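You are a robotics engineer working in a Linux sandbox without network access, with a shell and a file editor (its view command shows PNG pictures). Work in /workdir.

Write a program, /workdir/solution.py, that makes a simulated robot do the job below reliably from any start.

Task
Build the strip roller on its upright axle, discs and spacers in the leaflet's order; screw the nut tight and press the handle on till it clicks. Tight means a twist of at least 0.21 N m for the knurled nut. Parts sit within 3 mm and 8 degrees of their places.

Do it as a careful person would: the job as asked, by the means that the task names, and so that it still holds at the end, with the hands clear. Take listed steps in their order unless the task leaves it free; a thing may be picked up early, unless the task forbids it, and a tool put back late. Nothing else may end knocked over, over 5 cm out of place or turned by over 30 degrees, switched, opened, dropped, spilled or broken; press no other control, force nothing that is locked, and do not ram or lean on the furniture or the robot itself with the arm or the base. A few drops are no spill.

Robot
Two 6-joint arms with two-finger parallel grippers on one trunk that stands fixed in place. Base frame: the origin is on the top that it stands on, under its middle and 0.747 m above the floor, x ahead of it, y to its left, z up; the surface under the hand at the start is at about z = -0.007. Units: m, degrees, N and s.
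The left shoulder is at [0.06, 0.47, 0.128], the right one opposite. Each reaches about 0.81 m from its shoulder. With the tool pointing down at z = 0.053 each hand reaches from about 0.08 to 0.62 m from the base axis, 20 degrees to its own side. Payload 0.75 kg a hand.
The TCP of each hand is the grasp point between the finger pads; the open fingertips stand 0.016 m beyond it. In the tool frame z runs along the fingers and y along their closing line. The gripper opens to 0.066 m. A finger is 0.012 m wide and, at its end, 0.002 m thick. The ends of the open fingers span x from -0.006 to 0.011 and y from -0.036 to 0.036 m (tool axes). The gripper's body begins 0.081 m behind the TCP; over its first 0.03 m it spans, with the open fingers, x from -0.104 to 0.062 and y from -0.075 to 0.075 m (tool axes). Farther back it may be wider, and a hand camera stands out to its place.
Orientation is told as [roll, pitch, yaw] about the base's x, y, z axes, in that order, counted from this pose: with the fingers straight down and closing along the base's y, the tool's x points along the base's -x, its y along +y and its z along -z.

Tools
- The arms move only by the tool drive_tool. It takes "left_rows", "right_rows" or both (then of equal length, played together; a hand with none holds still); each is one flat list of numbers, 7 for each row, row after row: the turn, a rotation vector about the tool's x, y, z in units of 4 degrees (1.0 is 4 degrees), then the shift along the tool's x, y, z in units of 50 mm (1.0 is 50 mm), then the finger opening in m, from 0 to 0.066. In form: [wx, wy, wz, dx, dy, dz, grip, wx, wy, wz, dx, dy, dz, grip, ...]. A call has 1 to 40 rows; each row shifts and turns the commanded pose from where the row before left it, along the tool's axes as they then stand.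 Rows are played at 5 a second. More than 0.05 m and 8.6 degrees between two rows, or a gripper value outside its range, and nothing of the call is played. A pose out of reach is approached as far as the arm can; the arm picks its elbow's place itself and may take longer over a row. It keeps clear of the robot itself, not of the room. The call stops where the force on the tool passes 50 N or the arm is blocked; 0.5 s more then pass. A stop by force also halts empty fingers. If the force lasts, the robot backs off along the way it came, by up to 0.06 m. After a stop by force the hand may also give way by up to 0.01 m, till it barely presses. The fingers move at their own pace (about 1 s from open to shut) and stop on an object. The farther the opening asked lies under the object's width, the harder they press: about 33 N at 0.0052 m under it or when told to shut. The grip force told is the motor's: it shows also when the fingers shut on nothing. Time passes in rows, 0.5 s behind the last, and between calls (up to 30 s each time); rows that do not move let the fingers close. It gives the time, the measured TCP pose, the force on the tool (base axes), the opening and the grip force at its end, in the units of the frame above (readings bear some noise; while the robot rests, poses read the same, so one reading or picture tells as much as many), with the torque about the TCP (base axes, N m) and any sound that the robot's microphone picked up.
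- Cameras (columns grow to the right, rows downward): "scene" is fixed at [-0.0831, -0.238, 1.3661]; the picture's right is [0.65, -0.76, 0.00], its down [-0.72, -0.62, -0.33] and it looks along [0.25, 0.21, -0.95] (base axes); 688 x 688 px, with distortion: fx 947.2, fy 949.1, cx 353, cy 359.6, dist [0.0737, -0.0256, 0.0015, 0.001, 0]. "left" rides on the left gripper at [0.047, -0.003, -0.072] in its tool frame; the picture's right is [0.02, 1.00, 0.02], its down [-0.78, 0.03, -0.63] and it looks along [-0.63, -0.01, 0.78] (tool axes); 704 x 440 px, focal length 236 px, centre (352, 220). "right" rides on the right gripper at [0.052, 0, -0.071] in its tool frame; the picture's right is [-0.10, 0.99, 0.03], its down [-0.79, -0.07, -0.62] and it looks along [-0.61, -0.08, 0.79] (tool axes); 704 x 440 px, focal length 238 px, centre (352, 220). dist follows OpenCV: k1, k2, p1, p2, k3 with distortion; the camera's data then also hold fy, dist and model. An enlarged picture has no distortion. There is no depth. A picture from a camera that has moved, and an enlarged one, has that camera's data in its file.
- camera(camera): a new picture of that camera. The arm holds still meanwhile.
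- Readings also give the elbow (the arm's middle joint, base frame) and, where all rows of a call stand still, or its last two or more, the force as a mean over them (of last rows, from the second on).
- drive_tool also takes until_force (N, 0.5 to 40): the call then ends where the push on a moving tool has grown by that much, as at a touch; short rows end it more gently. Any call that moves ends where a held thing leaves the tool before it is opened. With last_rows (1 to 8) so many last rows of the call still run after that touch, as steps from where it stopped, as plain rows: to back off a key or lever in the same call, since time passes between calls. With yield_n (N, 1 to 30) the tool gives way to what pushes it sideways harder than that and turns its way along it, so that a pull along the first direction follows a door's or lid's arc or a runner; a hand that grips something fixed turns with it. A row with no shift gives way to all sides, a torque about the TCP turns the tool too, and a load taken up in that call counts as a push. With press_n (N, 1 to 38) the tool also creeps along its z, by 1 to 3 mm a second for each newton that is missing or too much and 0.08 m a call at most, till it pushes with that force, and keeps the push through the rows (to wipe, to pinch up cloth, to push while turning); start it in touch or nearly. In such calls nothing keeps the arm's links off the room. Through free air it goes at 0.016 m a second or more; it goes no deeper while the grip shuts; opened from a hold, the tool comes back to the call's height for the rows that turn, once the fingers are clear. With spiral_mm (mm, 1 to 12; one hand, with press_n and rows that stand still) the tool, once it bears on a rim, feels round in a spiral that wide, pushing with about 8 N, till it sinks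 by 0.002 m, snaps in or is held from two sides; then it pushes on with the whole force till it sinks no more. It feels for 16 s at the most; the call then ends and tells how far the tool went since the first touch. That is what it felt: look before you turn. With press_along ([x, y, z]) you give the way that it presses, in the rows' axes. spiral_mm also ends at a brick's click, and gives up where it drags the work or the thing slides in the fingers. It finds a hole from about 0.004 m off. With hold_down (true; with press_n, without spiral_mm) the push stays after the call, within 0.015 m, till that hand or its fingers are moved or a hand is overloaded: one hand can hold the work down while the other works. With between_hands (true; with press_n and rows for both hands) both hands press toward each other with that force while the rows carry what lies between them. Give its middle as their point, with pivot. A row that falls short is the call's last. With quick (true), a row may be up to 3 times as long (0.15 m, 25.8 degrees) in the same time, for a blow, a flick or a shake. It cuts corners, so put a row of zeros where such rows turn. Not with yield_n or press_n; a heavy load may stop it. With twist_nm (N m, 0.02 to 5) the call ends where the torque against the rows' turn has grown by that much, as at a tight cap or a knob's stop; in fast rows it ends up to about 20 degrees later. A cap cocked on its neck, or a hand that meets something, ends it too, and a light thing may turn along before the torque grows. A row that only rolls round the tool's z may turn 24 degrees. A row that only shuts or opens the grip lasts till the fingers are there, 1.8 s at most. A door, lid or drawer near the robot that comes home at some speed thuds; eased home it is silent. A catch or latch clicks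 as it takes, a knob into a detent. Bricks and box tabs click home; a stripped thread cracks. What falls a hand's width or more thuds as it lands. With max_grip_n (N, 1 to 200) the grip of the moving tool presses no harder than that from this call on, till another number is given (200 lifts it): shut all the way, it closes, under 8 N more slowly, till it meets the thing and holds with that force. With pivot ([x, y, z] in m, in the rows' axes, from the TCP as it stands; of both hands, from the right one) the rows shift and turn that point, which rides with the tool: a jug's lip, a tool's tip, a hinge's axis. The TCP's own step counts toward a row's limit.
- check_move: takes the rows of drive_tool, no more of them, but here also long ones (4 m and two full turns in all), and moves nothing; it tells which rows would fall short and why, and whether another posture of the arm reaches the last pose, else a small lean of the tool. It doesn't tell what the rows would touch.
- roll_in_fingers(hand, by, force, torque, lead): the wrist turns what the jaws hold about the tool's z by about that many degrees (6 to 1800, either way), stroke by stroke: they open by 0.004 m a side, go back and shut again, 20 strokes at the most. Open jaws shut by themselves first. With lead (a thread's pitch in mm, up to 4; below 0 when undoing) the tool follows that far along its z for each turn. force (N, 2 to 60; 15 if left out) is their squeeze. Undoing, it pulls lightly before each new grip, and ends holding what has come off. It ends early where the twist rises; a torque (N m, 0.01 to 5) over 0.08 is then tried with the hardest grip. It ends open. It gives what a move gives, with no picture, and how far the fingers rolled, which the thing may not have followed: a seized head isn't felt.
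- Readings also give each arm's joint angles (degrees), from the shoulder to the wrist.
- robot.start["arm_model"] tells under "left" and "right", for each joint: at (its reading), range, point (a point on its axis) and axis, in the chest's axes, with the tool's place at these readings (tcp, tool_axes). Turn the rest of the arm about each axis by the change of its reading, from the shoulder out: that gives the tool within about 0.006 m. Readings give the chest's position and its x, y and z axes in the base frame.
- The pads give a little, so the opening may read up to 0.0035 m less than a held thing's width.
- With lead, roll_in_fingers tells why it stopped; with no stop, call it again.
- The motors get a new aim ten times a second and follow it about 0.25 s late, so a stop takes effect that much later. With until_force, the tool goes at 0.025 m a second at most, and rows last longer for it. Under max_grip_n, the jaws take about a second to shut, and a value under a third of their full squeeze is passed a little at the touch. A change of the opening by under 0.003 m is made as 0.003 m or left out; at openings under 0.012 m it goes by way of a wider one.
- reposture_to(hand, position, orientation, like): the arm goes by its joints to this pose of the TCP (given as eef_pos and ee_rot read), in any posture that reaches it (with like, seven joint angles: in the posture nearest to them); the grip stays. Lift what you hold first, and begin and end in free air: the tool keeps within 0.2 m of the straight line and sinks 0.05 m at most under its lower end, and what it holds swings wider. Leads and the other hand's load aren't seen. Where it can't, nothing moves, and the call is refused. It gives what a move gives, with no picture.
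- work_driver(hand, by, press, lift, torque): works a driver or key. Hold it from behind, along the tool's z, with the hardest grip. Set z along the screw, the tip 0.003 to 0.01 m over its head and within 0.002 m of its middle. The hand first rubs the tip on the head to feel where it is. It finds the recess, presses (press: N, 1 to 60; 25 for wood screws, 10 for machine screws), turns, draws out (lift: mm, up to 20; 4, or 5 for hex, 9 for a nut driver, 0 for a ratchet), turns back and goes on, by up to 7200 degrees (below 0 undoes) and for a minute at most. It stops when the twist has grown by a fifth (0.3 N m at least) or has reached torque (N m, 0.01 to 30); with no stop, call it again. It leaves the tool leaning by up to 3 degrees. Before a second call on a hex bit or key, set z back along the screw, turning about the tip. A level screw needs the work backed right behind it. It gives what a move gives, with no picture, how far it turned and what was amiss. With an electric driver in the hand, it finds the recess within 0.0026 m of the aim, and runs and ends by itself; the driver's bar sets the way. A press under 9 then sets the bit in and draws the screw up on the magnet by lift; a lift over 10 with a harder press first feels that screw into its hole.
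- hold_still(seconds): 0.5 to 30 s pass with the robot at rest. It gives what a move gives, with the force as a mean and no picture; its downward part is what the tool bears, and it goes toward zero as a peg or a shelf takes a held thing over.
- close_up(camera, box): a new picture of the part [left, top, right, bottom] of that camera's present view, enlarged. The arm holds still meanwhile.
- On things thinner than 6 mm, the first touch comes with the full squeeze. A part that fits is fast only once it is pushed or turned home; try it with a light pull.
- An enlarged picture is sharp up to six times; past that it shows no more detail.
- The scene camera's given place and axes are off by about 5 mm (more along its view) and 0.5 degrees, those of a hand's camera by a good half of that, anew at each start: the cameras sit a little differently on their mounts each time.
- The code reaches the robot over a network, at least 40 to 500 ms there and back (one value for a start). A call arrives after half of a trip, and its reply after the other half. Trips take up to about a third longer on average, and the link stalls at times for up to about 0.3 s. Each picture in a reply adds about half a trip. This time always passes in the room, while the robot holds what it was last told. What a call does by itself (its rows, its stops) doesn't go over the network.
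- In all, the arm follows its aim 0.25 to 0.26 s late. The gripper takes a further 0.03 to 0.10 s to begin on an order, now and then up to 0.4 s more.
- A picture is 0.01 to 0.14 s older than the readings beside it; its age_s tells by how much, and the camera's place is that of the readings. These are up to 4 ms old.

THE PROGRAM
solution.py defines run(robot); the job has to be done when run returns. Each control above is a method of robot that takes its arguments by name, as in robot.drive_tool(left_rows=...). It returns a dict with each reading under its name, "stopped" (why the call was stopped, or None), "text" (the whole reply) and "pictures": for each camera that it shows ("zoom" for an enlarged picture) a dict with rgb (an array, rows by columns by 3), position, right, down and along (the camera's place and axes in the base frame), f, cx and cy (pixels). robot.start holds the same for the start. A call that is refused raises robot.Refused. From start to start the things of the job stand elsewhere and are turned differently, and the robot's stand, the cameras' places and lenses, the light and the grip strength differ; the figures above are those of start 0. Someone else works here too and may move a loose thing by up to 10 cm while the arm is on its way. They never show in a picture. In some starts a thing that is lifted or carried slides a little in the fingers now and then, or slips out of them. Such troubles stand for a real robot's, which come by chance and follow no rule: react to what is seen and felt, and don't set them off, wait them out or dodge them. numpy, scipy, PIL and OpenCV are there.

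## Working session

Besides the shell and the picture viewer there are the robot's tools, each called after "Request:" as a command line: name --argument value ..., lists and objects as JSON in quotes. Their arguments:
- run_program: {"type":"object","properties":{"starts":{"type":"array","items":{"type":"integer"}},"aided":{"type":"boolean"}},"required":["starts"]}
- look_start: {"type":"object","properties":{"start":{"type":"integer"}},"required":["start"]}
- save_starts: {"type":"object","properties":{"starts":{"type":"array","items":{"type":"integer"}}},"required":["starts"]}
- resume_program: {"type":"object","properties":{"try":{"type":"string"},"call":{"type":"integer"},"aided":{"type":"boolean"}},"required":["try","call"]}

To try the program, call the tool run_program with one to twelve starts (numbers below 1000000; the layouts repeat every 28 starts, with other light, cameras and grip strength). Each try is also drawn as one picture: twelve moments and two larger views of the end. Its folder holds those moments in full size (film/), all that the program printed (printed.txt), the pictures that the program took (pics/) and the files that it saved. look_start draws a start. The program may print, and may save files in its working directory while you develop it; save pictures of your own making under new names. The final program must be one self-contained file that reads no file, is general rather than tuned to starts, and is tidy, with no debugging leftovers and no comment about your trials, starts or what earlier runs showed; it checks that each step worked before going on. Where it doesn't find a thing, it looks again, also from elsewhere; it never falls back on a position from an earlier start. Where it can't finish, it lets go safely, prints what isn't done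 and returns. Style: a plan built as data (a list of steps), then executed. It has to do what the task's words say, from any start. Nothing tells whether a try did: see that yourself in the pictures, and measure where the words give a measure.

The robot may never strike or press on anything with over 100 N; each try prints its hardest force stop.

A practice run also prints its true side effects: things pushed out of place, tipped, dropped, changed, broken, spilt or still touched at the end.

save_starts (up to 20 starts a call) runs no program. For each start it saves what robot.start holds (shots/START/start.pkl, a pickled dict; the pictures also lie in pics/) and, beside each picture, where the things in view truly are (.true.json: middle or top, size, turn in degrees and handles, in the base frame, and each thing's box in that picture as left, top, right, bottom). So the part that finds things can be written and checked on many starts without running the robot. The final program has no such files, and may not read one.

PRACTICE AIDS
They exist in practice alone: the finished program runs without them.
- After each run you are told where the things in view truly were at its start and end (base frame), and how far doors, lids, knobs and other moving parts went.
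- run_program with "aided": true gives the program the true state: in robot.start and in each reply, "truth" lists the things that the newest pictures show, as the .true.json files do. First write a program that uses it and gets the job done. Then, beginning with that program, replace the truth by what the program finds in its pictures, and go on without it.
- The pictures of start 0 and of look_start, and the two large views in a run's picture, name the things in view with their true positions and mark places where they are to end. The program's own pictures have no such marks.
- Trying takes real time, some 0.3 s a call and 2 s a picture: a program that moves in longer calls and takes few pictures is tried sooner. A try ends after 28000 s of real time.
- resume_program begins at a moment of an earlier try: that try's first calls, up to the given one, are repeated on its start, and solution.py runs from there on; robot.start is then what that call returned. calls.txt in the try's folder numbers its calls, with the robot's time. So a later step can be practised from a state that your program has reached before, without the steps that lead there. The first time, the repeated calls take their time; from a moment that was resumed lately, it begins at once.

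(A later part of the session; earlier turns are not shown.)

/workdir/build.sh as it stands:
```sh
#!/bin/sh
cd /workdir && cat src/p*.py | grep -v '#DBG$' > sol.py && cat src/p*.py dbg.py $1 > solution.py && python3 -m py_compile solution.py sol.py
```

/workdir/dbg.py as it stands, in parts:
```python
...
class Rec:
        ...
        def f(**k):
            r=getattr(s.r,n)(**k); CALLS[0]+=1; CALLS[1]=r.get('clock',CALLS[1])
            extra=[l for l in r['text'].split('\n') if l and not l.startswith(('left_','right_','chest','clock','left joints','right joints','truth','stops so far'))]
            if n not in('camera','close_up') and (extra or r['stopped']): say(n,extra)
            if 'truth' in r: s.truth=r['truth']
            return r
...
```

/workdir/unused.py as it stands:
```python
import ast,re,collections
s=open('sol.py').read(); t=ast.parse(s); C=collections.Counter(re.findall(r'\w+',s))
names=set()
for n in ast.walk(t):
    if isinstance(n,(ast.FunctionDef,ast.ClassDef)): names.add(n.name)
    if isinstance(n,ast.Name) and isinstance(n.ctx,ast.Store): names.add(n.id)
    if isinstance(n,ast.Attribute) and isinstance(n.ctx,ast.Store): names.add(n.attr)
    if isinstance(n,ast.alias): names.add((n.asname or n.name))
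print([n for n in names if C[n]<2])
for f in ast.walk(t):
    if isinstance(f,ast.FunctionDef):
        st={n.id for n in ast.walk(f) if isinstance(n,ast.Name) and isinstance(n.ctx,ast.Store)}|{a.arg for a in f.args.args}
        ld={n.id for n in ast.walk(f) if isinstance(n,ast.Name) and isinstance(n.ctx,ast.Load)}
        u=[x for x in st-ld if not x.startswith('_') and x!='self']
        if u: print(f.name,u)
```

Request:
run_program --starts '[113,114,119]' --aided true

```text
start 113: the program ran to its end; ended at 1444 s after 838 calls; force stops 0; side effects: none; picture: runs/032_start113/film.png
truly, at the start (base frame, m): end collar middle [0.183, 0.09, -0.001], turned -63.0 degrees; fluted disc middle [0.308, 0.199, 0.016], turned -67.0 degrees; wide spacer middle [0.36, -0.068, 0.007], turned -22.0 degrees; fluted disc middle [0.307, 0.272, 0.016], turned -96.0 degrees; narrow spacer middle [0.301, -0.069, 0.001], turned 180.0 degrees; fluted disc middle [0.304, 0.348, 0.016], turned 87.0 degrees; narrow spacer middle [0.152, -0.129, 0.001], turned 163.0 degrees; fluted disc middle [0.386, 0.2, 0.016], turned 82.0 degrees; wide spacer middle [0.363, -0.014, 0.007], turned 31.0 degrees; fluted disc middle [0.382, 0.275, 0.016], turned 57.0 degrees; narrow spacer middle [0.399, -0.146, 0.001], turned -140.0 degrees; fluted disc middle [0.381, 0.348, 0.016], turned 95.0 degrees; narrow spacer middle [0.202, 0.23, 0.001], turned 24.0 degrees; fluted disc middle [0.463, 0.202, 0.016], turned 109.0 degrees; end collar middle [0.501, -0.276, -0.001], turned -58.0 degrees; knurled nut middle [0.46, 0.107, 0.001], turned -142.0 degrees
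truly, at the end (base frame, m): end collar middle [0.342, 0.08, 0.077], turned -157.0 degrees; fluted disc middle [0.342, 0.08, 0.083], turned -32.0 degrees; wide spacer middle [0.342, 0.08, 0.16], turned -54.0 degrees; fluted disc middle [0.342, 0.08, 0.146], turned 141.0 degrees; narrow spacer middle [0.342, 0.08, 0.12], turned -178.0 degrees; fluted disc middle [0.342, 0.08, 0.208], turned -48.0 degrees; narrow spacer middle [0.342, 0.08, 0.2], turned -137.0 degrees; fluted disc middle [0.342, 0.08, 0.112], turned 114.0 degrees; wide spacer middle [0.342, 0.08, 0.098], turned -6.0 degrees; fluted disc middle [0.342, 0.08, 0.174], turned 115.0 degrees; narrow spacer middle [0.342, 0.08, 0.183], turned -142.0 degrees; fluted disc middle [0.342, 0.08, 0.191], turned 163.0 degrees; fluted disc middle [0.342, 0.08, 0.129], turned 34.0 degrees; end collar middle [0.342, 0.08, 0.214], turned 74.0 degrees; knurled nut middle [0.342, 0.08, 0.224], turned 66.0 degrees; roller handle middle [0.342, 0.08, 0.262], turned -90.0 degrees
The strip roller is built.

start 114: the program ran to its end; ended at 1625 s after 772 calls; force stops 0; side effects: none; picture: runs/032_start114/film.png
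truly, at the start (base frame, m): end collar middle [0.327, 0.125, 0.004], turned -78.0 degrees; fluted disc middle [0.34, 0.299, 0.019], turned 68.0 degrees; wide spacer middle [0.385, 0.076, 0.011], turned 49.0 degrees; fluted disc middle [0.339, 0.369, 0.019], turned 95.0 degrees; narrow spacer middle [0.474, 0.081, 0.005], turned -80.0 degrees; fluted disc middle [0.34, 0.441, 0.019], turned 59.0 degrees; narrow spacer middle [0.359, -0.029, 0.005], turned -150.0 degrees; fluted disc middle [0.415, 0.3, 0.019], turned -90.0 degrees; wide spacer middle [0.479, 0.195, 0.011], turned 81.0 degrees; fluted disc middle [0.414, 0.37, 0.019], turned -95.0 degrees; narrow spacer middle [0.415, -0.026, 0.005], turned -147.0 degrees; fluted disc middle [0.411, 0.441, 0.019], turned 95.0 degrees; narrow spacer middle [0.173, 0.087, 0.005], turned 161.0 degrees; fluted disc middle [0.489, 0.3, 0.019], turned -90.0 degrees; end collar middle [0.186, 0.285, 0.004], turned -2.0 degrees; knurled nut middle [0.347, -0.122, 0.005], turned -46.0 degrees
truly, at the end (base frame, m): end collar middle [0.389, 0.193, 0.077], turned -172.0 degrees; fluted disc middle [0.389, 0.194, 0.11], turned 121.0 degrees; wide spacer middle [0.389, 0.194, 0.097], turned 5.0 degrees; fluted disc middle [0.389, 0.194, 0.169], turned -37.0 degrees; narrow spacer middle [0.389, 0.194, 0.118], turned -119.0 degrees; fluted disc middle [0.389, 0.194, 0.201], turned -75.0 degrees; narrow spacer middle [0.389, 0.194, 0.177], turned -101.0 degrees; fluted disc middle [0.389, 0.193, 0.083], turned -2.0 degrees; wide spacer middle [0.389, 0.194, 0.156], turned -110.0 degrees; fluted disc middle [0.389, 0.194, 0.142], turned -26.0 degrees; narrow spacer middle [0.389, 0.194, 0.134], turned -157.0 degrees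; fluted disc middle [0.389, 0.194, 0.185], turned 163.0 degrees; narrow spacer middle [0.389, 0.194, 0.193], turned -71.0 degrees; fluted disc middle [0.389, 0.194, 0.126], turned -138.0 degrees; end collar middle [0.389, 0.194, 0.207], turned -92.0 degrees; knurled nut middle [0.389, 0.194, 0.216], turned 130.0 degrees
slide on collar: the collar is no longer where it was
The strip roller is built.

start 119: the program ran to its end; ended at 1632 s after 758 calls; force stops 0; side effects: none; picture: runs/032_start119/film.png
truly, at the start (base frame, m): end collar middle [0.151, 0.129, -0.002], turned 24.0 degrees; fluted disc middle [0.3, 0.177, 0.014], turned -94.0 degrees; wide spacer middle [0.395, -0.256, 0.006], turned -82.0 degrees; fluted disc middle [0.298, 0.248, 0.014], turned 115.0 degrees; narrow spacer middle [0.346, 0.12, 0.0], turned -121.0 degrees; fluted disc middle [0.294, 0.32, 0.014], turned 80.0 degrees; narrow spacer middle [0.295, -0.016, 0.0], turned -162.0 degrees; fluted disc middle [0.371, 0.181, 0.014], turned -79.0 degrees; wide spacer middle [0.323, -0.115, 0.006], turned -171.0 degrees; fluted disc middle [0.37, 0.252, 0.014], turned -80.0 degrees; narrow spacer middle [0.177, -0.135, 0.0], turned -30.0 degrees; fluted disc middle [0.368, 0.32, 0.014], turned -71.0 degrees; narrow spacer middle [0.241, -0.251, 0.0], turned -13.0 degrees; fluted disc middle [0.446, 0.184, 0.014], turned 96.0 degrees; end collar middle [0.298, 0.057, -0.002], turned 5.0 degrees; knurled nut middle [0.502, -0.168, 0.0], turned -162.0 degrees
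truly, at the end (base frame, m): end collar middle [0.37, 0.035, 0.2], turned 143.0 degrees; fluted disc middle [0.37, 0.035, 0.104], turned 140.0 degrees; wide spacer middle [0.37, 0.035, 0.149], turned -175.0 degrees; fluted disc middle [0.37, 0.035, 0.163], turned -12.0 degrees; narrow spacer middle [0.37, 0.035, 0.112], turned -104.0 degrees; fluted disc middle [0.37, 0.035, 0.194], turned -48.0 degrees; narrow spacer middle [0.37, 0.034, 0.128], turned 167.0 degrees; fluted disc middle [0.37, 0.035, 0.077], turned -157.0 degrees; wide spacer middle [0.37, 0.035, 0.091], turned -176.0 degrees; fluted disc middle [0.37, 0.035, 0.136], turned -28.0 degrees; narrow spacer middle [0.37, 0.035, 0.171], turned -37.0 degrees; fluted disc middle [0.37, 0.035, 0.179], turned -12.0 degrees; narrow spacer middle [0.37, 0.035, 0.186], turned 108.0 degrees; fluted disc middle [0.37, 0.035, 0.12], turned 121.0 degrees; end collar middle [0.37, 0.035, 0.071], turned 60.0 degrees; knurled nut middle [0.37, 0.035, 0.209], turned -103.0 degrees
The strip roller is built.
```

```bash
cd /workdir && cat lg.sh; ls runs/032_start114 | head; for s in 113 114 119; do echo == $s; f=$(ls runs/032_start$s/log* 2>/dev/null | head -1); grep -n "tight\|press\|push\|finished" $f | cut -c1-200; grep -n "seat" $f | tail -2 | cut -c1-160; done; f=$(ls runs/032_start113/log* | head -1); grep -n "pick wide" -A6 $f | cut -c1-160
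```

```text
#!/bin/sh
# lg.sh RUN lo hi
awk -v a=$2 -v b=$3 '$1>=a && $1<=b' runs/$1/log.txt | grep -v "saved" | sed 's/EXC .*Trouble: /EXC /; s/EXC .*NoWay: /EXC /; s/  */ /g; s/\[ /[/g; s/array//g' | cut -d' ' -f1,3- | cut -c1-${4:-150}
calls.txt
exc.pkl
film
film.png
log.txt
moves.pkl
pics
printed.txt
s0.pkl
snap.pkl
== 113
222:714 1269s tight 9.76 [ 1.2  6.2 -2.9  2.4  2.5  0.8  3.1  4.6 -0.8  4.2 -3.3  4.7] 26.6 [ 10.9 -15.4   4.5] [([0.342, 0.08, 0.226], -122.0, 0)]
224:730 1288s tight 9.76 [ 3.1  2.6  1.6 -1.4  0.9  6.1 -1.8  4.4  3.6 -0.7  3.   6. ] 25.9 [  8.7 -12.9   9.2] [([0.342, 0.082, 0.224], -169.0, 1)]
226:747 1309s tight 9.76 [ 3.   0.6 -2.6  3.8 -0.   1.2  0.1  1.3 -1.6  5.2  0.3  7.8] 26.6 [  8.6 -12.8   7.4] [([0.342, 0.08, 0.224], 142.0, 0)]
228:765 1331s tight 9.76 [-3.4  0.7  6.3  1.8  3.   6.2  2.7 -3.2  3.9  5.6  2.4  6.1] 26.4 [-3.5  2.4  4.5] [([0.342, 0.078, 0.224], 96.0, 0)]
230:778 1347s tight 9.76 [ 7.2 14.3  7.2 15.6 24.6 29.8 31.9 40.5] 26.4 [-9.5 12.4 -2.5] [([0.342, 0.079, 0.224], 65.0, 0)]
232:785 1355s tight 9.76 [44.1] 26.4 [ 4.7 -8.7 12.4] [([0.342, 0.08, 0.224], 64.0, 0)]
248:833 1436s press left [-54.1   1.4  79.5  -0.5  63.3   0.7] [-0.2  1.3  1.1] [ 4.8 -8.5  6.1]
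249:834 1437s push 8 [0.1 3.4 0.3] [ 0.3 -0.  -0.1] [-2.2  3.1  4.3] [-0.3  1.6  0.3  0.1  0.6 -0.5]
251:835 1438s push 14 [ 0.5  2.9 -0.6] [ 0.4  0.  -0. ] [-1.   1.9 15.6] [-0.2  2.3  1.4  0.   1.1 -0.3]
254:838 1444s finished 3038.17 133.86
231:781 1350s   seat [ 0.1 -0.1  0.5] 0.76 0.0
246:822 1417s   seat [-0.3  0.8  3. ] 1.0 1.17
== 114
232:725 1536s tight 11.32 [27.9 31.4 36.7 35.5 29.9 20.4 20.7] 24.9 [-5.9  4.   0.8] [([0.389, 0.194, 0.216], 130.0, 0)]
234:731 1545s tight 11.32 [29.3 40.8] 24.6 [-5.9  5.1 -0.6] [([0.389, 0.194, 0.216], 128.0, 0)]
250:768 1617s press left [-39.4 -10.   94.3   0.2  60.   -0.2] [0.2 0.8 0.4] [ 6.4 -4.8  6.3]
252:769 1619s push 8 [-0.6  2.3 -0.9] [ 0.1 -0.2  0.3] [-3.   3.7  6.7] [-0.1  1.4  0.2 -0.3  1.   0.2]
255:772 1625s finished 2810.14 148.64
233:728 1540s   seat [ 0.   0.1 -0.1] 0.8 0.0
248:764 1605s   seat [ 0.6 -0.3  3.7] 1.0 5.39
== 119
234:700 1524s tight 13.22 [25.5 27.9 31.4 42.1] 24.5 [-5.   4.6  0.4] [([0.37, 0.035, 0.209], -103.0, 0)]
236:708 1537s tight 13.22 [18.   9.3  5.6 38.1] 24.5 [-8.3  6.6 -0.1] [([0.37, 0.035, 0.209], -104.0, 0)]
252:753 1622s press left [-54.4  12.5  68.4   0.4  63.4  -0.3] [1.1 0.7 1.2] [ 7.1 -8.6  7.3]
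253:754 1623s push 8 [-0.9  1.5  0.7] [0.  0.2 0.2] [-4.7  6.2  3.3] [-0.   1.5  0.5  0.   0.6  0.2]
255:755 1624s push 14 [-0.8  1.6 -0.4] [0.1 0.4 0.3] [ 2.  -3.3 19.9] [-0.1  2.5  1.6  0.1  1.3  0.3]
258:758 1632s finished 2976.21 132.97
235:703 1528s   seat [-0.2  0.2 -0. ] 0.95 0.0
250:746 1602s   seat [0.2 0.9 2.7] 0.94 0.53
30:214 430s pick wide spacer [363.5 -17.8   6.4] right 90.0 45.0 44 11.58
31-217 440s   place [-0.1  0.3 -0.3] 0.92
32-221 444s   place [-0.1 -0.4  0.3] 0.47
33-221 444s   at [0.2 0.3 0.1] [ 1.8 -0.2  3.7]
34-225 450s   load [ 0.7 -0.2 -1.1] [-0.   1.5  0. ] 0.97 24.7
35-229 458s   axle True 2 [ 0.5 -0.4  0. ] [343.   76.1 248.9] [ 0.1 -0. ]
36-231 460s   load [-0.1 -0.   0.1] [ 0.1 -0.8 -0.1] 0.96 24.7
--
102:388 707s pick wide spacer [359.6 -72.6   6.4] left 340.0 35.0 44 19.34
103-390 713s   place [ 0.1  0.4 -0.2] 0.84
104-396 720s   place [ 0.  -0.3  0.2] 0.95
105-396 720s   at [0.3 0.7 0.1] [-1.4  2.   5.5]
106-400 726s   load [ 0.  -0.2 -0.1] [-0.1  0.6  0. ] 0.94 24.7
107-404 733s   axle True 2 [-0.4  0.6  0. ] [342.4  76.7 248.5] [-0.1  0.2]
108-406 734s   load [ 0.  0. -0.] [-0.  0.  0.] 0.95 24.7
```

```bash
cd /workdir && ./build.sh && cp sol.py solution.py && cp -r src src_033 && grep -n "DBG\|say(\|snap(\|save(\|oops\|pickle\|open(\|truth" solution.py; awk 'length>120' solution.py | wc -l; python unused.py | tail -3; md5sum solution.py
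```

```text
0
['__str__']
8709a844adb414e79258008766c89799  solution.py
```

Request:
run_program --starts '[124,125,126,127,128,129,130,131,132,133,260,206]'

```text
start 124: the program ran to its end; ended at 1651 s after 751 calls; force stops 0; side effects: none; picture: runs/033_start124/film.png
truly, at the start (base frame, m): end collar middle [0.438, 0.15, 0.004], turned 118.0 degrees; fluted disc middle [0.299, 0.389, 0.021], turned 76.0 degrees; wide spacer middle [0.281, 0.247, 0.012], turned 145.0 degrees; fluted disc middle [0.31, 0.468, 0.021], turned -75.0 degrees; narrow spacer middle [0.167, 0.233, 0.006], turned -122.0 degrees; fluted disc middle [0.324, 0.542, 0.021], turned -112.0 degrees; narrow spacer middle [0.227, 0.161, 0.006], turned -11.0 degrees; fluted disc middle [0.377, 0.378, 0.021], turned 88.0 degrees; wide spacer middle [0.382, 0.102, 0.012], turned -15.0 degrees; fluted disc middle [0.391, 0.453, 0.021], turned 79.0 degrees; narrow spacer middle [0.335, 0.328, 0.006], turned 6.0 degrees; fluted disc middle [0.404, 0.53, 0.021], turned -107.0 degrees; narrow spacer middle [0.315, 0.031, 0.006], turned 136.0 degrees; fluted disc middle [0.456, 0.362, 0.021], turned 78.0 degrees; end collar middle [0.248, -0.104, 0.004], turned -96.0 degrees; knurled nut middle [0.399, -0.171, 0.006], turned 158.0 degrees
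truly, at the end (base frame, m): end collar middle [0.358, 0.207, 0.084], turned -169.0 degrees; fluted disc middle [0.358, 0.207, 0.138], turned -62.0 degrees; wide spacer middle [0.358, 0.207, 0.106], turned 53.0 degrees; fluted disc middle [0.358, 0.207, 0.186], turned -12.0 degrees; narrow spacer middle [0.358, 0.207, 0.212], turned 140.0 degrees; fluted disc middle [0.358, 0.207, 0.22], turned 80.0 degrees; fluted disc middle [0.358, 0.207, 0.091], turned -100.0 degrees; wide spacer middle [0.358, 0.207, 0.171], turned -92.0 degrees; fluted disc middle [0.358, 0.207, 0.156], turned -68.0 degrees; fluted disc middle [0.358, 0.207, 0.203], turned 94.0 degrees; narrow spacer middle [0.358, 0.207, 0.194], turned 108.0 degrees; fluted disc middle [0.358, 0.207, 0.121], turned 136.0 degrees; end collar middle [0.358, 0.207, 0.227], turned -44.0 degrees; knurled nut middle [0.358, 0.207, 0.237], turned 31.0 degrees; roller handle middle [0.358, 0.207, 0.276], turned 85.0 degrees; press barrel middle [0.405, -0.327, 0.058], turned -115.0 degrees
The strip roller is built.

start 125: the program ran to its end; ended at 1533 s after 752 calls; force stops 0; side effects: none; picture: runs/033_start125/film.png
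truly, at the start (base frame, m): end collar middle [0.223, 0.267, 0.002], turned 150.0 degrees; fluted disc middle [0.317, 0.328, 0.018], turned -84.0 degrees; wide spacer middle [0.236, 0.108, 0.01], turned -144.0 degrees; fluted disc middle [0.319, 0.402, 0.018], turned -118.0 degrees; narrow spacer middle [0.467, -0.065, 0.004], turned -9.0 degrees; fluted disc middle [0.32, 0.48, 0.018], turned 114.0 degrees; narrow spacer middle [0.275, -0.015, 0.004], turned 139.0 degrees; fluted disc middle [0.394, 0.326, 0.018], turned -96.0 degrees; wide spacer middle [0.389, 0.13, 0.01], turned 51.0 degrees; fluted disc middle [0.396, 0.401, 0.018], turned 94.0 degrees; narrow spacer middle [0.078, 0.05, 0.004], turned -57.0 degrees; fluted disc middle [0.399, 0.477, 0.018], turned 99.0 degrees; narrow spacer middle [0.368, 0.041, 0.004], turned 134.0 degrees; fluted disc middle [0.473, 0.324, 0.018], turned 78.0 degrees; end collar middle [0.161, 0.368, 0.002], turned 160.0 degrees; knurled nut middle [0.267, 0.169, 0.003], turned 43.0 degrees
truly, at the end (base frame, m): end collar middle [0.363, 0.23, 0.08], turned 44.0 degrees; fluted disc middle [0.362, 0.23, 0.116], turned -28.0 degrees; wide spacer middle [0.362, 0.23, 0.165], turned 132.0 degrees; fluted disc middle [0.362, 0.23, 0.179], turned 118.0 degrees; narrow spacer middle [0.363, 0.23, 0.188], turned -1.0 degrees; fluted disc middle [0.362, 0.23, 0.214], turned -176.0 degrees; fluted disc middle [0.363, 0.23, 0.087], turned -22.0 degrees; wide spacer middle [0.362, 0.23, 0.101], turned -28.0 degrees; fluted disc middle [0.362, 0.23, 0.15], turned 158.0 degrees; fluted disc middle [0.362, 0.23, 0.197], turned 158.0 degrees; narrow spacer middle [0.362, 0.23, 0.125], turned 84.0 degrees; fluted disc middle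 [0.362, 0.23, 0.133], turned 112.0 degrees; end collar middle [0.362, 0.23, 0.22], turned 85.0 degrees; knurled nut middle [0.363, 0.23, 0.23], turned 12.0 degrees; roller handle middle [0.363, 0.23, 0.269], turned 87.0 degrees; press plunger middle [0.382, -0.652, 0.076], turned -93.0 degrees
The strip roller is built.

start 126: the program ran to its end; ended at 1600 s after 852 calls; force stops 0; side effects: none; picture: runs/033_start126/film.png
truly, at the start (base frame, m): end collar middle [0.326, -0.151, -0.001], turned 6.0 degrees; fluted disc middle [0.279, 0.12, 0.014], turned -103.0 degrees; wide spacer middle [0.502, -0.301, 0.006], turned -120.0 degrees; fluted disc middle [0.267, 0.187, 0.014], turned -92.0 degrees; narrow spacer middle [0.547, -0.357, 0.001], turned 139.0 degrees; fluted disc middle [0.251, 0.256, 0.014], turned -93.0 degrees; narrow spacer middle [0.289, -0.075, 0.001], turned 29.0 degrees; fluted disc middle [0.351, 0.135, 0.014], turned 111.0 degrees; wide spacer middle [0.149, -0.045, 0.006], turned 51.0 degrees; fluted disc middle [0.337, 0.204, 0.014], turned -78.0 degrees; narrow spacer middle [0.26, -0.007, 0.001], turned 151.0 degrees; fluted disc middle [0.323, 0.271, 0.014], turned 112.0 degrees; narrow spacer middle [0.292, -0.242, 0.001], turned -171.0 degrees; fluted disc middle [0.423, 0.149, 0.014], turned 105.0 degrees; end collar middle [0.472, -0.138, -0.001], turned -129.0 degrees; knurled nut middle [0.205, -0.043, 0.0], turned 90.0 degrees
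truly, at the end (base frame, m): end collar middle [0.383, -0.033, 0.072], turned -96.0 degrees; fluted disc middle [0.383, -0.033, 0.105], turned -90.0 degrees; wide spacer middle [0.383, -0.033, 0.151], turned 179.0 degrees; fluted disc middle [0.383, -0.033, 0.164], turned -136.0 degrees; fluted disc middle [0.383, -0.033, 0.196], turned 130.0 degrees; narrow spacer middle [0.383, -0.033, 0.113], turned 106.0 degrees; fluted disc middle [0.383, -0.033, 0.078], turned 131.0 degrees; wide spacer middle [0.383, -0.033, 0.092], turned -72.0 degrees; fluted disc middle [0.383, -0.033, 0.137], turned 94.0 degrees; narrow spacer middle [0.383, -0.033, 0.129], turned -178.0 degrees; fluted disc middle [0.383, -0.033, 0.18], turned -163.0 degrees; fluted disc middle [0.383, -0.033, 0.121], turned -168.0 degrees; end collar middle [0.383, -0.033, 0.202], turned -164.0 degrees; knurled nut middle [0.383, -0.033, 0.211], turned 93.0 degrees; roller handle middle [0.383, -0.033, 0.247], turned -179.0 degrees; press barrel middle [0.502, -0.46, 0.05], turned -99.0 degrees
slide on nut: the nut did not go over the axle's tip
The strip roller is built.

start 127: the program ran to its end; ended at 1442 s after 754 calls; force stops 0; side effects: none; picture: runs/033_start127/film.png
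truly, at the start (base frame, m): end collar middle [0.226, -0.207, -0.006], turned 13.0 degrees; fluted disc middle [0.157, 0.17, 0.01], turned -91.0 degrees; wide spacer middle [0.345, -0.058, 0.001], turned 73.0 degrees; fluted disc middle [0.156, 0.241, 0.01], turned -98.0 degrees; narrow spacer middle [0.414, 0.051, -0.004], turned 18.0 degrees; fluted disc middle [0.154, 0.313, 0.01], turned -92.0 degrees; narrow spacer middle [0.186, -0.136, -0.004], turned 121.0 degrees; fluted disc middle [0.231, 0.169, 0.01], turned 78.0 degrees; wide spacer middle [0.236, -0.296, 0.001], turned -37.0 degrees; fluted disc middle [0.23, 0.24, 0.01], turned 97.0 degrees; narrow spacer middle [0.365, -0.304, -0.004], turned -161.0 degrees; fluted disc middle [0.23, 0.312, 0.01], turned 61.0 degrees; narrow spacer middle [0.402, -0.139, -0.004], turned 54.0 degrees; fluted disc middle [0.305, 0.169, 0.01], turned -93.0 degrees; end collar middle [0.362, -0.157, -0.006], turned 44.0 degrees; knurled nut middle [0.229, 0.03, -0.005], turned -115.0 degrees
truly, at the end (base frame, m): end collar middle [0.348, 0.045, 0.2], turned 22.0 degrees; fluted disc middle [0.348, 0.045, 0.134], turned 49.0 degrees; fluted disc middle [0.348, 0.045, 0.162], turned 143.0 degrees; fluted disc middle [0.349, 0.045, 0.194], turned 17.0 degrees; fluted disc middle [0.348, 0.045, 0.102], turned -5.0 degrees; fluted disc middle [0.348, 0.045, 0.118], turned -67.0 degrees; fluted disc middle [0.349, 0.045, 0.178], turned 151.0 degrees; fluted disc middle [0.349, 0.045, 0.074], turned 13.0 degrees; knurled nut middle [0.348, 0.045, 0.209], turned 88.0 degrees; roller handle middle [0.348, 0.045, 0.246], turned -83.0 degrees; sealing ring middle [0.381, -0.515, -0.006], turned -57.0 degrees; fine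 sev die middle [0.286, -0.537, -0.004], turned -105.0 degrees; press barrel middle [0.476, -0.355, 0.05], turned -108.0 degrees; press lid middle [0.35, -0.377, -0.001], turned -35.0 degrees; star die middle [0.241, -0.431, -0.004], turned -105.0 degrees; ribbon die middle [0.269, -0.37, -0.004], turned -89.0 degrees
The strip roller is built.

start 128: the program ran to its end; ended at 1705 s after 850 calls; force stops 0; side effects: none; picture: runs/033_start128/film.png
truly, at the start (base frame, m): end collar middle [0.402, -0.156, 0.004], turned -120.0 degrees; fluted disc middle [0.282, 0.216, 0.021], turned 103.0 degrees; wide spacer middle [0.285, 0.111, 0.012], turned 140.0 degrees; fluted disc middle [0.283, 0.294, 0.021], turned 91.0 degrees; narrow spacer middle [0.209, 0.176, 0.006], turned 97.0 degrees; fluted disc middle [0.281, 0.369, 0.021], turned -111.0 degrees; narrow spacer middle [0.311, -0.155, 0.006], turned -22.0 degrees; fluted disc middle [0.36, 0.214, 0.021], turned -107.0 degrees; wide spacer middle [0.469, -0.217, 0.012], turned 58.0 degrees; fluted disc middle [0.363, 0.293, 0.021], turned 67.0 degrees; narrow spacer middle [0.245, -0.155, 0.006], turned -4.0 degrees; fluted disc middle [0.361, 0.37, 0.021], turned 89.0 degrees; narrow spacer middle [0.212, 0.123, 0.006], turned -102.0 degrees; fluted disc middle [0.441, 0.213, 0.021], turned 75.0 degrees; end collar middle [0.372, -0.097, 0.004], turned -26.0 degrees; knurled nut middle [0.138, -0.088, 0.005], turned -81.0 degrees
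truly, at the end (base frame, m): end collar middle [0.34, 0.101, 0.227], turned -124.0 degrees; fluted disc middle [0.341, 0.101, 0.12], turned 26.0 degrees; fluted disc middle [0.341, 0.101, 0.185], turned -36.0 degrees; fluted disc middle [0.34, 0.101, 0.22], turned 115.0 degrees; narrow spacer middle [0.341, 0.101, 0.194], turned 1.0 degrees; fluted disc middle [0.34, 0.101, 0.091], turned -70.0 degrees; wide spacer middle [0.341, 0.101, 0.17], turned -143.0 degrees; fluted disc middle [0.341, 0.101, 0.155], turned 123.0 degrees; narrow spacer middle [0.34, 0.101, 0.211], turned 1.0 degrees; fluted disc middle [0.34, 0.101, 0.203], turned 156.0 degrees; fluted disc middle [0.341, 0.101, 0.138], turned 120.0 degrees; end collar middle [0.341, 0.101, 0.084], turned -34.0 degrees; knurled nut middle [0.34, 0.101, 0.237], turned -100.0 degrees; roller handle middle [0.34, 0.101, 0.276], turned 90.0 degrees; press barrel middle [0.42, -0.34, 0.064], turned -92.0 degrees; sealing ring middle [0.349, -0.454, 0.004], turned -129.0 degrees
slide on narrow spacer: the narrow spacer is no longer where it was
The strip roller is built.

start 129: the program ran to its end; ended at 1570 s after 795 calls; force stops 0; side effects: none; picture: runs/033_start129/film.png
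truly, at the start (base frame, m): end collar middle [0.248, -0.174, 0.001], turned -130.0 degrees; fluted disc middle [0.204, 0.288, 0.017], turned 71.0 degrees; wide spacer middle [0.403, -0.017, 0.009], turned -107.0 degrees; fluted disc middle [0.213, 0.366, 0.017], turned -97.0 degrees; narrow spacer middle [0.399, 0.065, 0.003], turned -127.0 degrees; fluted disc middle [0.221, 0.44, 0.017], turned -85.0 degrees; narrow spacer middle [0.235, 0.147, 0.003], turned -64.0 degrees; fluted disc middle [0.284, 0.279, 0.017], turned -103.0 degrees; wide spacer middle [0.245, -0.045, 0.009], turned 49.0 degrees; fluted disc middle [0.291, 0.356, 0.017], turned 83.0 degrees; narrow spacer middle [0.495, 0.345, 0.003], turned -24.0 degrees; fluted disc middle [0.302, 0.431, 0.017], turned 89.0 degrees; narrow spacer middle [0.062, -0.087, 0.003], turned 79.0 degrees; fluted disc middle [0.362, 0.271, 0.017], turned 82.0 degrees; end collar middle [0.136, 0.001, 0.001], turned -108.0 degrees; knurled nut middle [0.208, 0.087, 0.002], turned -171.0 degrees
truly, at the end (base frame, m): end collar middle [0.348, 0.111, 0.221], turned -126.0 degrees; fluted disc middle [0.349, 0.11, 0.133], turned -41.0 degrees; wide spacer middle [0.348, 0.11, 0.101], turned -127.0 degrees; fluted disc middle [0.348, 0.111, 0.18], turned 135.0 degrees; fluted disc middle [0.348, 0.111, 0.214], turned 113.0 degrees; fluted disc middle [0.348, 0.11, 0.116], turned 106.0 degrees; wide spacer middle [0.349, 0.11, 0.165], turned 18.0 degrees; fluted disc middle [0.348, 0.111, 0.15], turned -67.0 degrees; fluted disc middle [0.348, 0.111, 0.197], turned 147.0 degrees; fluted disc middle [0.349, 0.11, 0.086], turned 158.0 degrees; end collar middle [0.348, 0.11, 0.08], turned 9.0 degrees; knurled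 nut middle [0.348, 0.11, 0.23], turned 1.0 degrees; roller handle middle [0.348, 0.11, 0.27], turned 177.0 degrees; press barrel middle [0.416, -0.372, 0.057], turned -108.0 degrees; sealing ring middle [0.344, -0.438, 0.001], turned -148.0 degrees; sev press leaflet middle [0.564, -0.577, 0.134], turned -94.0 degrees
slide on wide spacer: the wide spacer is no longer where it was
The strip roller is built.

start 130: the program ran to its end; ended at 1455 s after 781 calls; force stops 0; side effects: none; picture: runs/033_start130/film.png
truly, at the start (base frame, m): end collar middle [0.438, -0.164, 0.003], turned 118.0 degrees; fluted disc middle [0.241, 0.182, 0.02], turned 78.0 degrees; wide spacer middle [0.258, 0.049, 0.012], turned 106.0 degrees; fluted disc middle [0.222, 0.256, 0.02], turned -75.0 degrees; narrow spacer middle [0.478, -0.079, 0.005], turned -79.0 degrees; fluted disc middle [0.199, 0.331, 0.02], turned -91.0 degrees; narrow spacer middle [0.213, -0.189, 0.005], turned 85.0 degrees; fluted disc middle [0.318, 0.203, 0.02], turned -76.0 degrees; wide spacer middle [0.216, 0.056, 0.012], turned 154.0 degrees; fluted disc middle [0.299, 0.276, 0.02], turned -64.0 degrees; narrow spacer middle [0.288, -0.032, 0.005], turned -168.0 degrees; fluted disc middle [0.277, 0.353, 0.02], turned 109.0 degrees; narrow spacer middle [0.412, -0.242, 0.005], turned -96.0 degrees; fluted disc middle [0.395, 0.221, 0.02], turned 111.0 degrees; end collar middle [0.157, -0.009, 0.003], turned -133.0 degrees; knurled nut middle [0.147, -0.091, 0.005], turned -10.0 degrees
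truly, at the end (base frame, m): end collar middle [0.354, 0.079, 0.227], turned 34.0 degrees; fluted disc middle [0.354, 0.079, 0.138], turned -19.0 degrees; wide spacer middle [0.354, 0.079, 0.106], turned 60.0 degrees; fluted disc middle [0.354, 0.079, 0.185], turned 157.0 degrees; narrow spacer middle [0.354, 0.079, 0.147], turned -103.0 degrees; fluted disc middle [0.354, 0.079, 0.22], turned -3.0 degrees; narrow spacer middle [0.354, 0.079, 0.194], turned 107.0 degrees; fluted disc middle [0.354, 0.079, 0.091], turned -23.0 degrees; wide spacer middle [0.354, 0.079, 0.17], turned 77.0 degrees; fluted disc middle [0.354, 0.079, 0.155], turned 46.0 degrees; fluted disc middle [0.354, 0.079, 0.203], turned -179.0 degrees; narrow spacer middle [0.354, 0.079, 0.212], turned 175.0 degrees; fluted disc middle [0.354, 0.079, 0.12], turned 177.0 degrees; end collar middle [0.354, 0.079, 0.084], turned -19.0 degrees; knurled nut middle [0.354, 0.079, 0.237], turned 29.0 degrees; roller handle middle [0.354, 0.079, 0.277], turned -84.0 degrees
The strip roller is built.

start 131: the program ran to its end; ended at 1671 s after 823 calls; force stops 0; side effects: none; picture: runs/033_start131/film.png
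truly, at the start (base frame, m): end collar middle [0.263, 0.027, 0.0], turned -88.0 degrees; fluted disc middle [0.32, 0.148, 0.016], turned 55.0 degrees; wide spacer middle [0.221, -0.117, 0.008], turned 115.0 degrees; fluted disc middle [0.335, 0.215, 0.016], turned 79.0 degrees; narrow spacer middle [0.486, -0.087, 0.002], turned -56.0 degrees; fluted disc middle [0.351, 0.284, 0.016], turned -113.0 degrees; narrow spacer middle [0.491, -0.002, 0.002], turned 45.0 degrees; fluted disc middle [0.389, 0.131, 0.016], turned 86.0 degrees; wide spacer middle [0.124, -0.329, 0.008], turned -30.0 degrees; fluted disc middle [0.407, 0.2, 0.016], turned -91.0 degrees; narrow spacer middle [0.258, -0.309, 0.002], turned 87.0 degrees; fluted disc middle [0.422, 0.266, 0.016], turned 84.0 degrees; narrow spacer middle [0.122, -0.003, 0.002], turned 27.0 degrees; fluted disc middle [0.46, 0.113, 0.016], turned 65.0 degrees; end collar middle [0.458, -0.302, 0.0], turned -103.0 degrees; knurled nut middle [0.314, -0.223, 0.002], turned 160.0 degrees
truly, at the end (base frame, m): end collar middle [0.385, -0.064, 0.073], turned -68.0 degrees; fluted disc middle [0.385, -0.064, 0.079], turned 98.0 degrees; wide spacer middle [0.385, -0.064, 0.093], turned -16.0 degrees; fluted disc middle [0.385, -0.064, 0.197], turned 43.0 degrees; fluted disc middle [0.385, -0.064, 0.181], turned -20.0 degrees; narrow spacer middle [0.385, -0.064, 0.189], turned 173.0 degrees; fluted disc middle [0.385, -0.064, 0.106], turned 61.0 degrees; wide spacer middle [0.384, -0.064, 0.152], turned 76.0 degrees; fluted disc middle [0.384, -0.064, 0.165], turned -44.0 degrees; narrow spacer middle [0.385, -0.065, 0.173], turned -29.0 degrees; fluted disc middle [0.385, -0.064, 0.138], turned 169.0 degrees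; narrow spacer middle [0.385, -0.064, 0.13], turned -95.0 degrees; fluted disc middle [0.385, -0.064, 0.122], turned 102.0 degrees; end collar middle [0.385, -0.064, 0.203], turned 54.0 degrees; knurled nut middle [0.385, -0.064, 0.212], turned -123.0 degrees; roller handle middle [0.385, -0.064, 0.248], turned -89.0 degrees
The strip roller is built.

start 132: the program ran to its end; ended at 1603 s after 891 calls; force stops 0; side effects: none; picture: runs/033_start132/film.png
truly, at the start (base frame, m): end collar middle [0.23, 0.024, -0.003], turned -105.0 degrees; fluted disc middle [0.349, 0.186, 0.015], turned -76.0 degrees; fluted disc middle [0.34, 0.264, 0.015], turned -89.0 degrees; narrow spacer middle [0.341, -0.174, -0.001], turned -144.0 degrees; fluted disc middle [0.326, 0.343, 0.015], turned 111.0 degrees; narrow spacer middle [0.289, -0.007, -0.001], turned 32.0 degrees; fluted disc middle [0.431, 0.198, 0.015], turned 102.0 degrees; wide spacer middle [0.351, -0.098, 0.006], turned 68.0 degrees; fluted disc middle [0.419, 0.276, 0.015], turned -75.0 degrees; narrow spacer middle [0.367, -0.356, -0.001], turned 72.0 degrees; fluted disc middle [0.41, 0.356, 0.015], turned 93.0 degrees; narrow spacer middle [0.3, 0.085, -0.001], turned -135.0 degrees; fluted disc middle [0.515, 0.21, 0.015], turned -91.0 degrees; end collar middle [0.452, -0.17, -0.003], turned -137.0 degrees; knurled nut middle [0.452, -0.357, -0.001], turned 85.0 degrees; roller handle middle [0.418, -0.275, 0.006], turned 23.0 degrees
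truly, at the end (base frame, m): fluted disc middle [0.388, 0.019, 0.087], turned 164.0 degrees; fluted disc middle [0.388, 0.019, 0.154], turned 142.0 degrees; fluted disc middle [0.388, 0.019, 0.202], turned -27.0 degrees; narrow spacer middle [0.388, 0.019, 0.127], turned -45.0 degrees; fluted disc middle [0.388, 0.019, 0.118], turned 15.0 degrees; wide spacer middle [0.388, 0.019, 0.102], turned 16.0 degrees; fluted disc middle [0.388, 0.018, 0.184], turned -25.0 degrees; fluted disc middle [0.387, 0.019, 0.22], turned 152.0 degrees; narrow spacer middle [0.388, 0.019, 0.145], turned 132.0 degrees; fluted disc middle [0.388, 0.019, 0.136], turned -79.0 degrees; knurled nut middle [0.388, 0.019, 0.237], turned -108.0 degrees; roller handle middle [0.388, 0.019, 0.278], turned -95.0 degrees; press barrel middle [0.455, -0.451, 0.053], turned -108.0 degrees; press lid middle [0.332, -0.413, 0.002], turned -95.0 degrees; sealing ring middle [0.358, -0.511, -0.003], turned -44.0 degrees; ribbon die middle [0.242, -0.391, -0.001], turned -113.0 degrees
slide on nut: the right hand was stopped: stopped in row 7 (right hand): the held thing left the tool; the commanded pose is now the measured one
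slide on nut: the nut did not go over the axle's tip
The strip roller is built.

start 133: the program ran to its end; ended at 1545 s after 853 calls; force stops 0; side effects: none; picture: runs/033_start133/film.png
truly, at the start (base frame, m): end collar middle [0.286, -0.058, -0.005], turned -26.0 degrees; fluted disc middle [0.099, 0.179, 0.011], turned 65.0 degrees; wide spacer middle [0.365, 0.023, 0.003], turned 81.0 degrees; fluted disc middle [0.12, 0.247, 0.011], turned -119.0 degrees; narrow spacer middle [0.393, -0.208, -0.003], turned 75.0 degrees; fluted disc middle [0.145, 0.316, 0.011], turned 45.0 degrees; narrow spacer middle [0.214, -0.017, -0.003], turned 84.0 degrees; fluted disc middle [0.168, 0.155, 0.011], turned 66.0 degrees; wide spacer middle [0.164, -0.029, 0.003], turned -125.0 degrees; fluted disc middle [0.192, 0.222, 0.011], turned -98.0 degrees; narrow spacer middle [0.368, -0.297, -0.003], turned -142.0 degrees; fluted disc middle [0.217, 0.291, 0.011], turned 88.0 degrees; narrow spacer middle [0.261, -0.223, -0.003], turned 102.0 degrees; fluted disc middle [0.239, 0.131, 0.011], turned 52.0 degrees; end collar middle [0.385, 0.083, -0.005], turned 79.0 degrees; knurled nut middle [0.229, -0.109, -0.004], turned -18.0 degrees
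truly, at the end (base frame, m): end collar middle [0.299, 0.032, 0.07], turned -67.0 degrees; fluted disc middle [0.299, 0.032, 0.136], turned 9.0 degrees; wide spacer middle [0.299, 0.032, 0.09], turned 154.0 degrees; fluted disc middle [0.299, 0.033, 0.18], turned 135.0 degrees; narrow spacer middle [0.299, 0.032, 0.128], turned 6.0 degrees; fluted disc middle [0.299, 0.033, 0.197], turned -74.0 degrees; fluted disc middle [0.299, 0.032, 0.104], turned 14.0 degrees; wide spacer middle [0.299, 0.032, 0.15], turned 163.0 degrees; fluted disc middle [0.299, 0.032, 0.12], turned 117.0 degrees; narrow spacer middle [0.299, 0.033, 0.188], turned 4.0 degrees; fluted disc middle [0.299, 0.033, 0.164], turned -178.0 degrees; fluted disc middle [0.299, 0.032, 0.076], turned 148.0 degrees; end collar middle [0.299, 0.033, 0.203], turned 97.0 degrees; knurled nut middle [0.299, 0.032, 0.212], turned 140.0 degrees; roller handle middle [0.299, 0.032, 0.249], turned -84.0 degrees; press barrel middle [0.45, -0.426, 0.047], turned -118.0 degrees
slide on narrow spacer: the narrow spacer is no longer where it was
The strip roller is built.

start 260: the program ran to its end; ended at 1583 s after 868 calls; force stops 0; side effects: none; picture: runs/033_start260/film.png
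truly, at the start (base frame, m): end collar middle [0.286, -0.043, -0.001], turned 124.0 degrees; fluted disc middle [0.267, 0.12, 0.016], turned -103.0 degrees; wide spacer middle [0.129, -0.194, 0.007], turned 64.0 degrees; fluted disc middle [0.261, 0.196, 0.016], turned -89.0 degrees; narrow spacer middle [0.37, -0.133, 0.001], turned -25.0 degrees; fluted disc middle [0.258, 0.273, 0.016], turned -99.0 degrees; narrow spacer middle [0.483, -0.157, 0.001], turned 177.0 degrees; fluted disc middle [0.347, 0.123, 0.016], turned 107.0 degrees; wide spacer middle [0.438, -0.138, 0.007], turned -115.0 degrees; fluted disc middle [0.343, 0.2, 0.016], turned 105.0 degrees; narrow spacer middle [0.317, -0.084, 0.001], turned -45.0 degrees; fluted disc middle [0.337, 0.279, 0.016], turned 100.0 degrees; narrow spacer middle [0.219, 0.05, 0.001], turned 108.0 degrees; fluted disc middle [0.428, 0.131, 0.016], turned 110.0 degrees; end collar middle [0.442, -0.024, -0.001], turned -7.0 degrees; knurled nut middle [0.451, 0.032, 0.0], turned -117.0 degrees
truly, at the end (base frame, m): end collar middle [0.382, -0.043, 0.079], turned 178.0 degrees; fluted disc middle [0.382, -0.043, 0.133], turned -90.0 degrees; wide spacer middle [0.381, -0.043, 0.165], turned 143.0 degrees; fluted disc middle [0.382, -0.043, 0.15], turned -114.0 degrees; narrow spacer middle [0.382, -0.044, 0.142], turned -97.0 degrees; fluted disc middle [0.382, -0.043, 0.215], turned -10.0 degrees; fluted disc middle [0.382, -0.043, 0.086], turned 77.0 degrees; wide spacer middle [0.382, -0.043, 0.101], turned 179.0 degrees; fluted disc middle [0.382, -0.043, 0.18], turned 154.0 degrees; narrow spacer middle [0.382, -0.044, 0.124], turned 35.0 degrees; fluted disc middle [0.382, -0.044, 0.198], turned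 -164.0 degrees; narrow spacer middle [0.382, -0.043, 0.206], turned 44.0 degrees; fluted disc middle [0.382, -0.043, 0.116], turned 175.0 degrees; end collar middle [0.382, -0.044, 0.222], turned 107.0 degrees; knurled nut middle [0.382, -0.043, 0.231], turned -91.0 degrees; roller handle middle [0.382, -0.043, 0.271], turned 92.0 degrees
slide on handle: the handle did not go over the axle's tip
The strip roller is built.

start 206: the program ran to its end; ended at 1669 s after 862 calls; force stops 0; side effects: none; picture: runs/033_start206/film.png
truly, at the start (base frame, m): end collar middle [0.18, -0.075, 0.0], turned 122.0 degrees; fluted disc middle [0.218, 0.158, 0.018], turned 115.0 degrees; wide spacer middle [0.216, 0.052, 0.009], turned 20.0 degrees; fluted disc middle [0.201, 0.235, 0.018], turned -83.0 degrees; narrow spacer middle [0.288, -0.108, 0.003], turned 33.0 degrees; fluted disc middle [0.188, 0.316, 0.018], turned 106.0 degrees; narrow spacer middle [0.341, -0.132, 0.003], turned 68.0 degrees; fluted disc middle [0.298, 0.174, 0.018], turned -68.0 degrees; wide spacer middle [0.241, -0.218, 0.009], turned 109.0 degrees; fluted disc middle [0.283, 0.253, 0.018], turned 85.0 degrees; narrow spacer middle [0.317, -0.262, 0.003], turned -23.0 degrees; fluted disc middle [0.267, 0.33, 0.018], turned -86.0 degrees; narrow spacer middle [0.442, -0.255, 0.003], turned -138.0 degrees; fluted disc middle [0.381, 0.19, 0.018], turned 89.0 degrees; end collar middle [0.422, 0.079, 0.0], turned -92.0 degrees; knurled nut middle [0.437, -0.158, 0.002], turned -150.0 degrees
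truly, at the end (base frame, m): end collar middle [0.357, 0.05, 0.231], turned 177.0 degrees; fluted disc middle [0.358, 0.05, 0.139], turned 21.0 degrees; wide spacer middle [0.357, 0.051, 0.106], turned -54.0 degrees; fluted disc middle [0.357, 0.05, 0.188], turned 45.0 degrees; narrow spacer middle [0.358, 0.05, 0.13], turned 68.0 degrees; fluted disc middle [0.357, 0.05, 0.224], turned -3.0 degrees; narrow spacer middle [0.358, 0.05, 0.148], turned 56.0 degrees; fluted disc middle [0.357, 0.05, 0.09], turned -163.0 degrees; wide spacer middle [0.357, 0.051, 0.173], turned 128.0 degrees; fluted disc middle [0.357, 0.051, 0.157], turned -150.0 degrees; narrow spacer middle [0.357, 0.05, 0.197], turned 121.0 degrees; fluted disc middle [0.357, 0.05, 0.206], turned 14.0 degrees; narrow spacer middle [0.357, 0.05, 0.215], turned -9.0 degrees; fluted disc middle [0.357, 0.051, 0.121], turned 169.0 degrees; end collar middle [0.357, 0.05, 0.083], turned -162.0 degrees; knurled nut middle [0.357, 0.05, 0.241], turned -61.0 degrees
slide on handle: the handle is no longer where it was
The strip roller is built.
```

```bash
cd /workdir && export OMP_NUM_THREADS=1; cat > t65.py <<'E'
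"""t65.py NNN : last film frame of every try of a run, cropped to the middle"""
import sys,glob,cv2,numpy as np
ims=[]
for d in sorted(glob.glob(f'runs/{sys.argv[1]}_*')):
    im=cv2.imread(sorted(glob.glob(d+'/film/*.png'))[-1]); h,w=im.shape[:2]
    im=cv2.resize(im[int(.1*h):int(.75*h),int(.15*w):int(.95*w)],(400,325),interpolation=cv2.INTER_AREA)
    cv2.putText(im,d.split('start')[1],(4,20),0,0.7,(0,255,255),2); ims.append(im)
while len(ims)%4: ims.append(ims[0]*0)
cv2.imwrite('v/b.png',np.vstack([np.hstack(ims[k:k+4]) for k in range(0,len(ims),4)])); print(h,w)
E
python t65.py 033; python - <<'E'
import glob
F=sorted(glob.glob('/workdir/runs/033_start132/pics/*.png'),key=lambda f:int(f.split('/')[-1].split('_')[0]))
print(' '.join('%d:%s'%(k,f.split('/')[-1].split('_')[0]) for k,f in list(enumerate(F))[-62:]))
E
```

```text
400 640
207:642 208:644 209:648 210:655 211:656 212:657 213:658 214:659 215:660 216:661 217:662 218:663 219:665 220:667 221:669 222:671 223:675 224:681 225:685 226:688 227:690 228:692 229:700 230:704 231:706 232:708 233:710 234:714 235:720 236:730 237:737 238:746 239:757 240:763 241:769 242:775 243:781 244:786 245:791 246:796 247:802 248:808 249:813 250:818 251:824 252:830 253:836 254:841 255:846 256:851 257:871 258:886 259:894 260:905 261:907 262:919 263:924 264:926 265:928 266:930 267:936 268:941
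```

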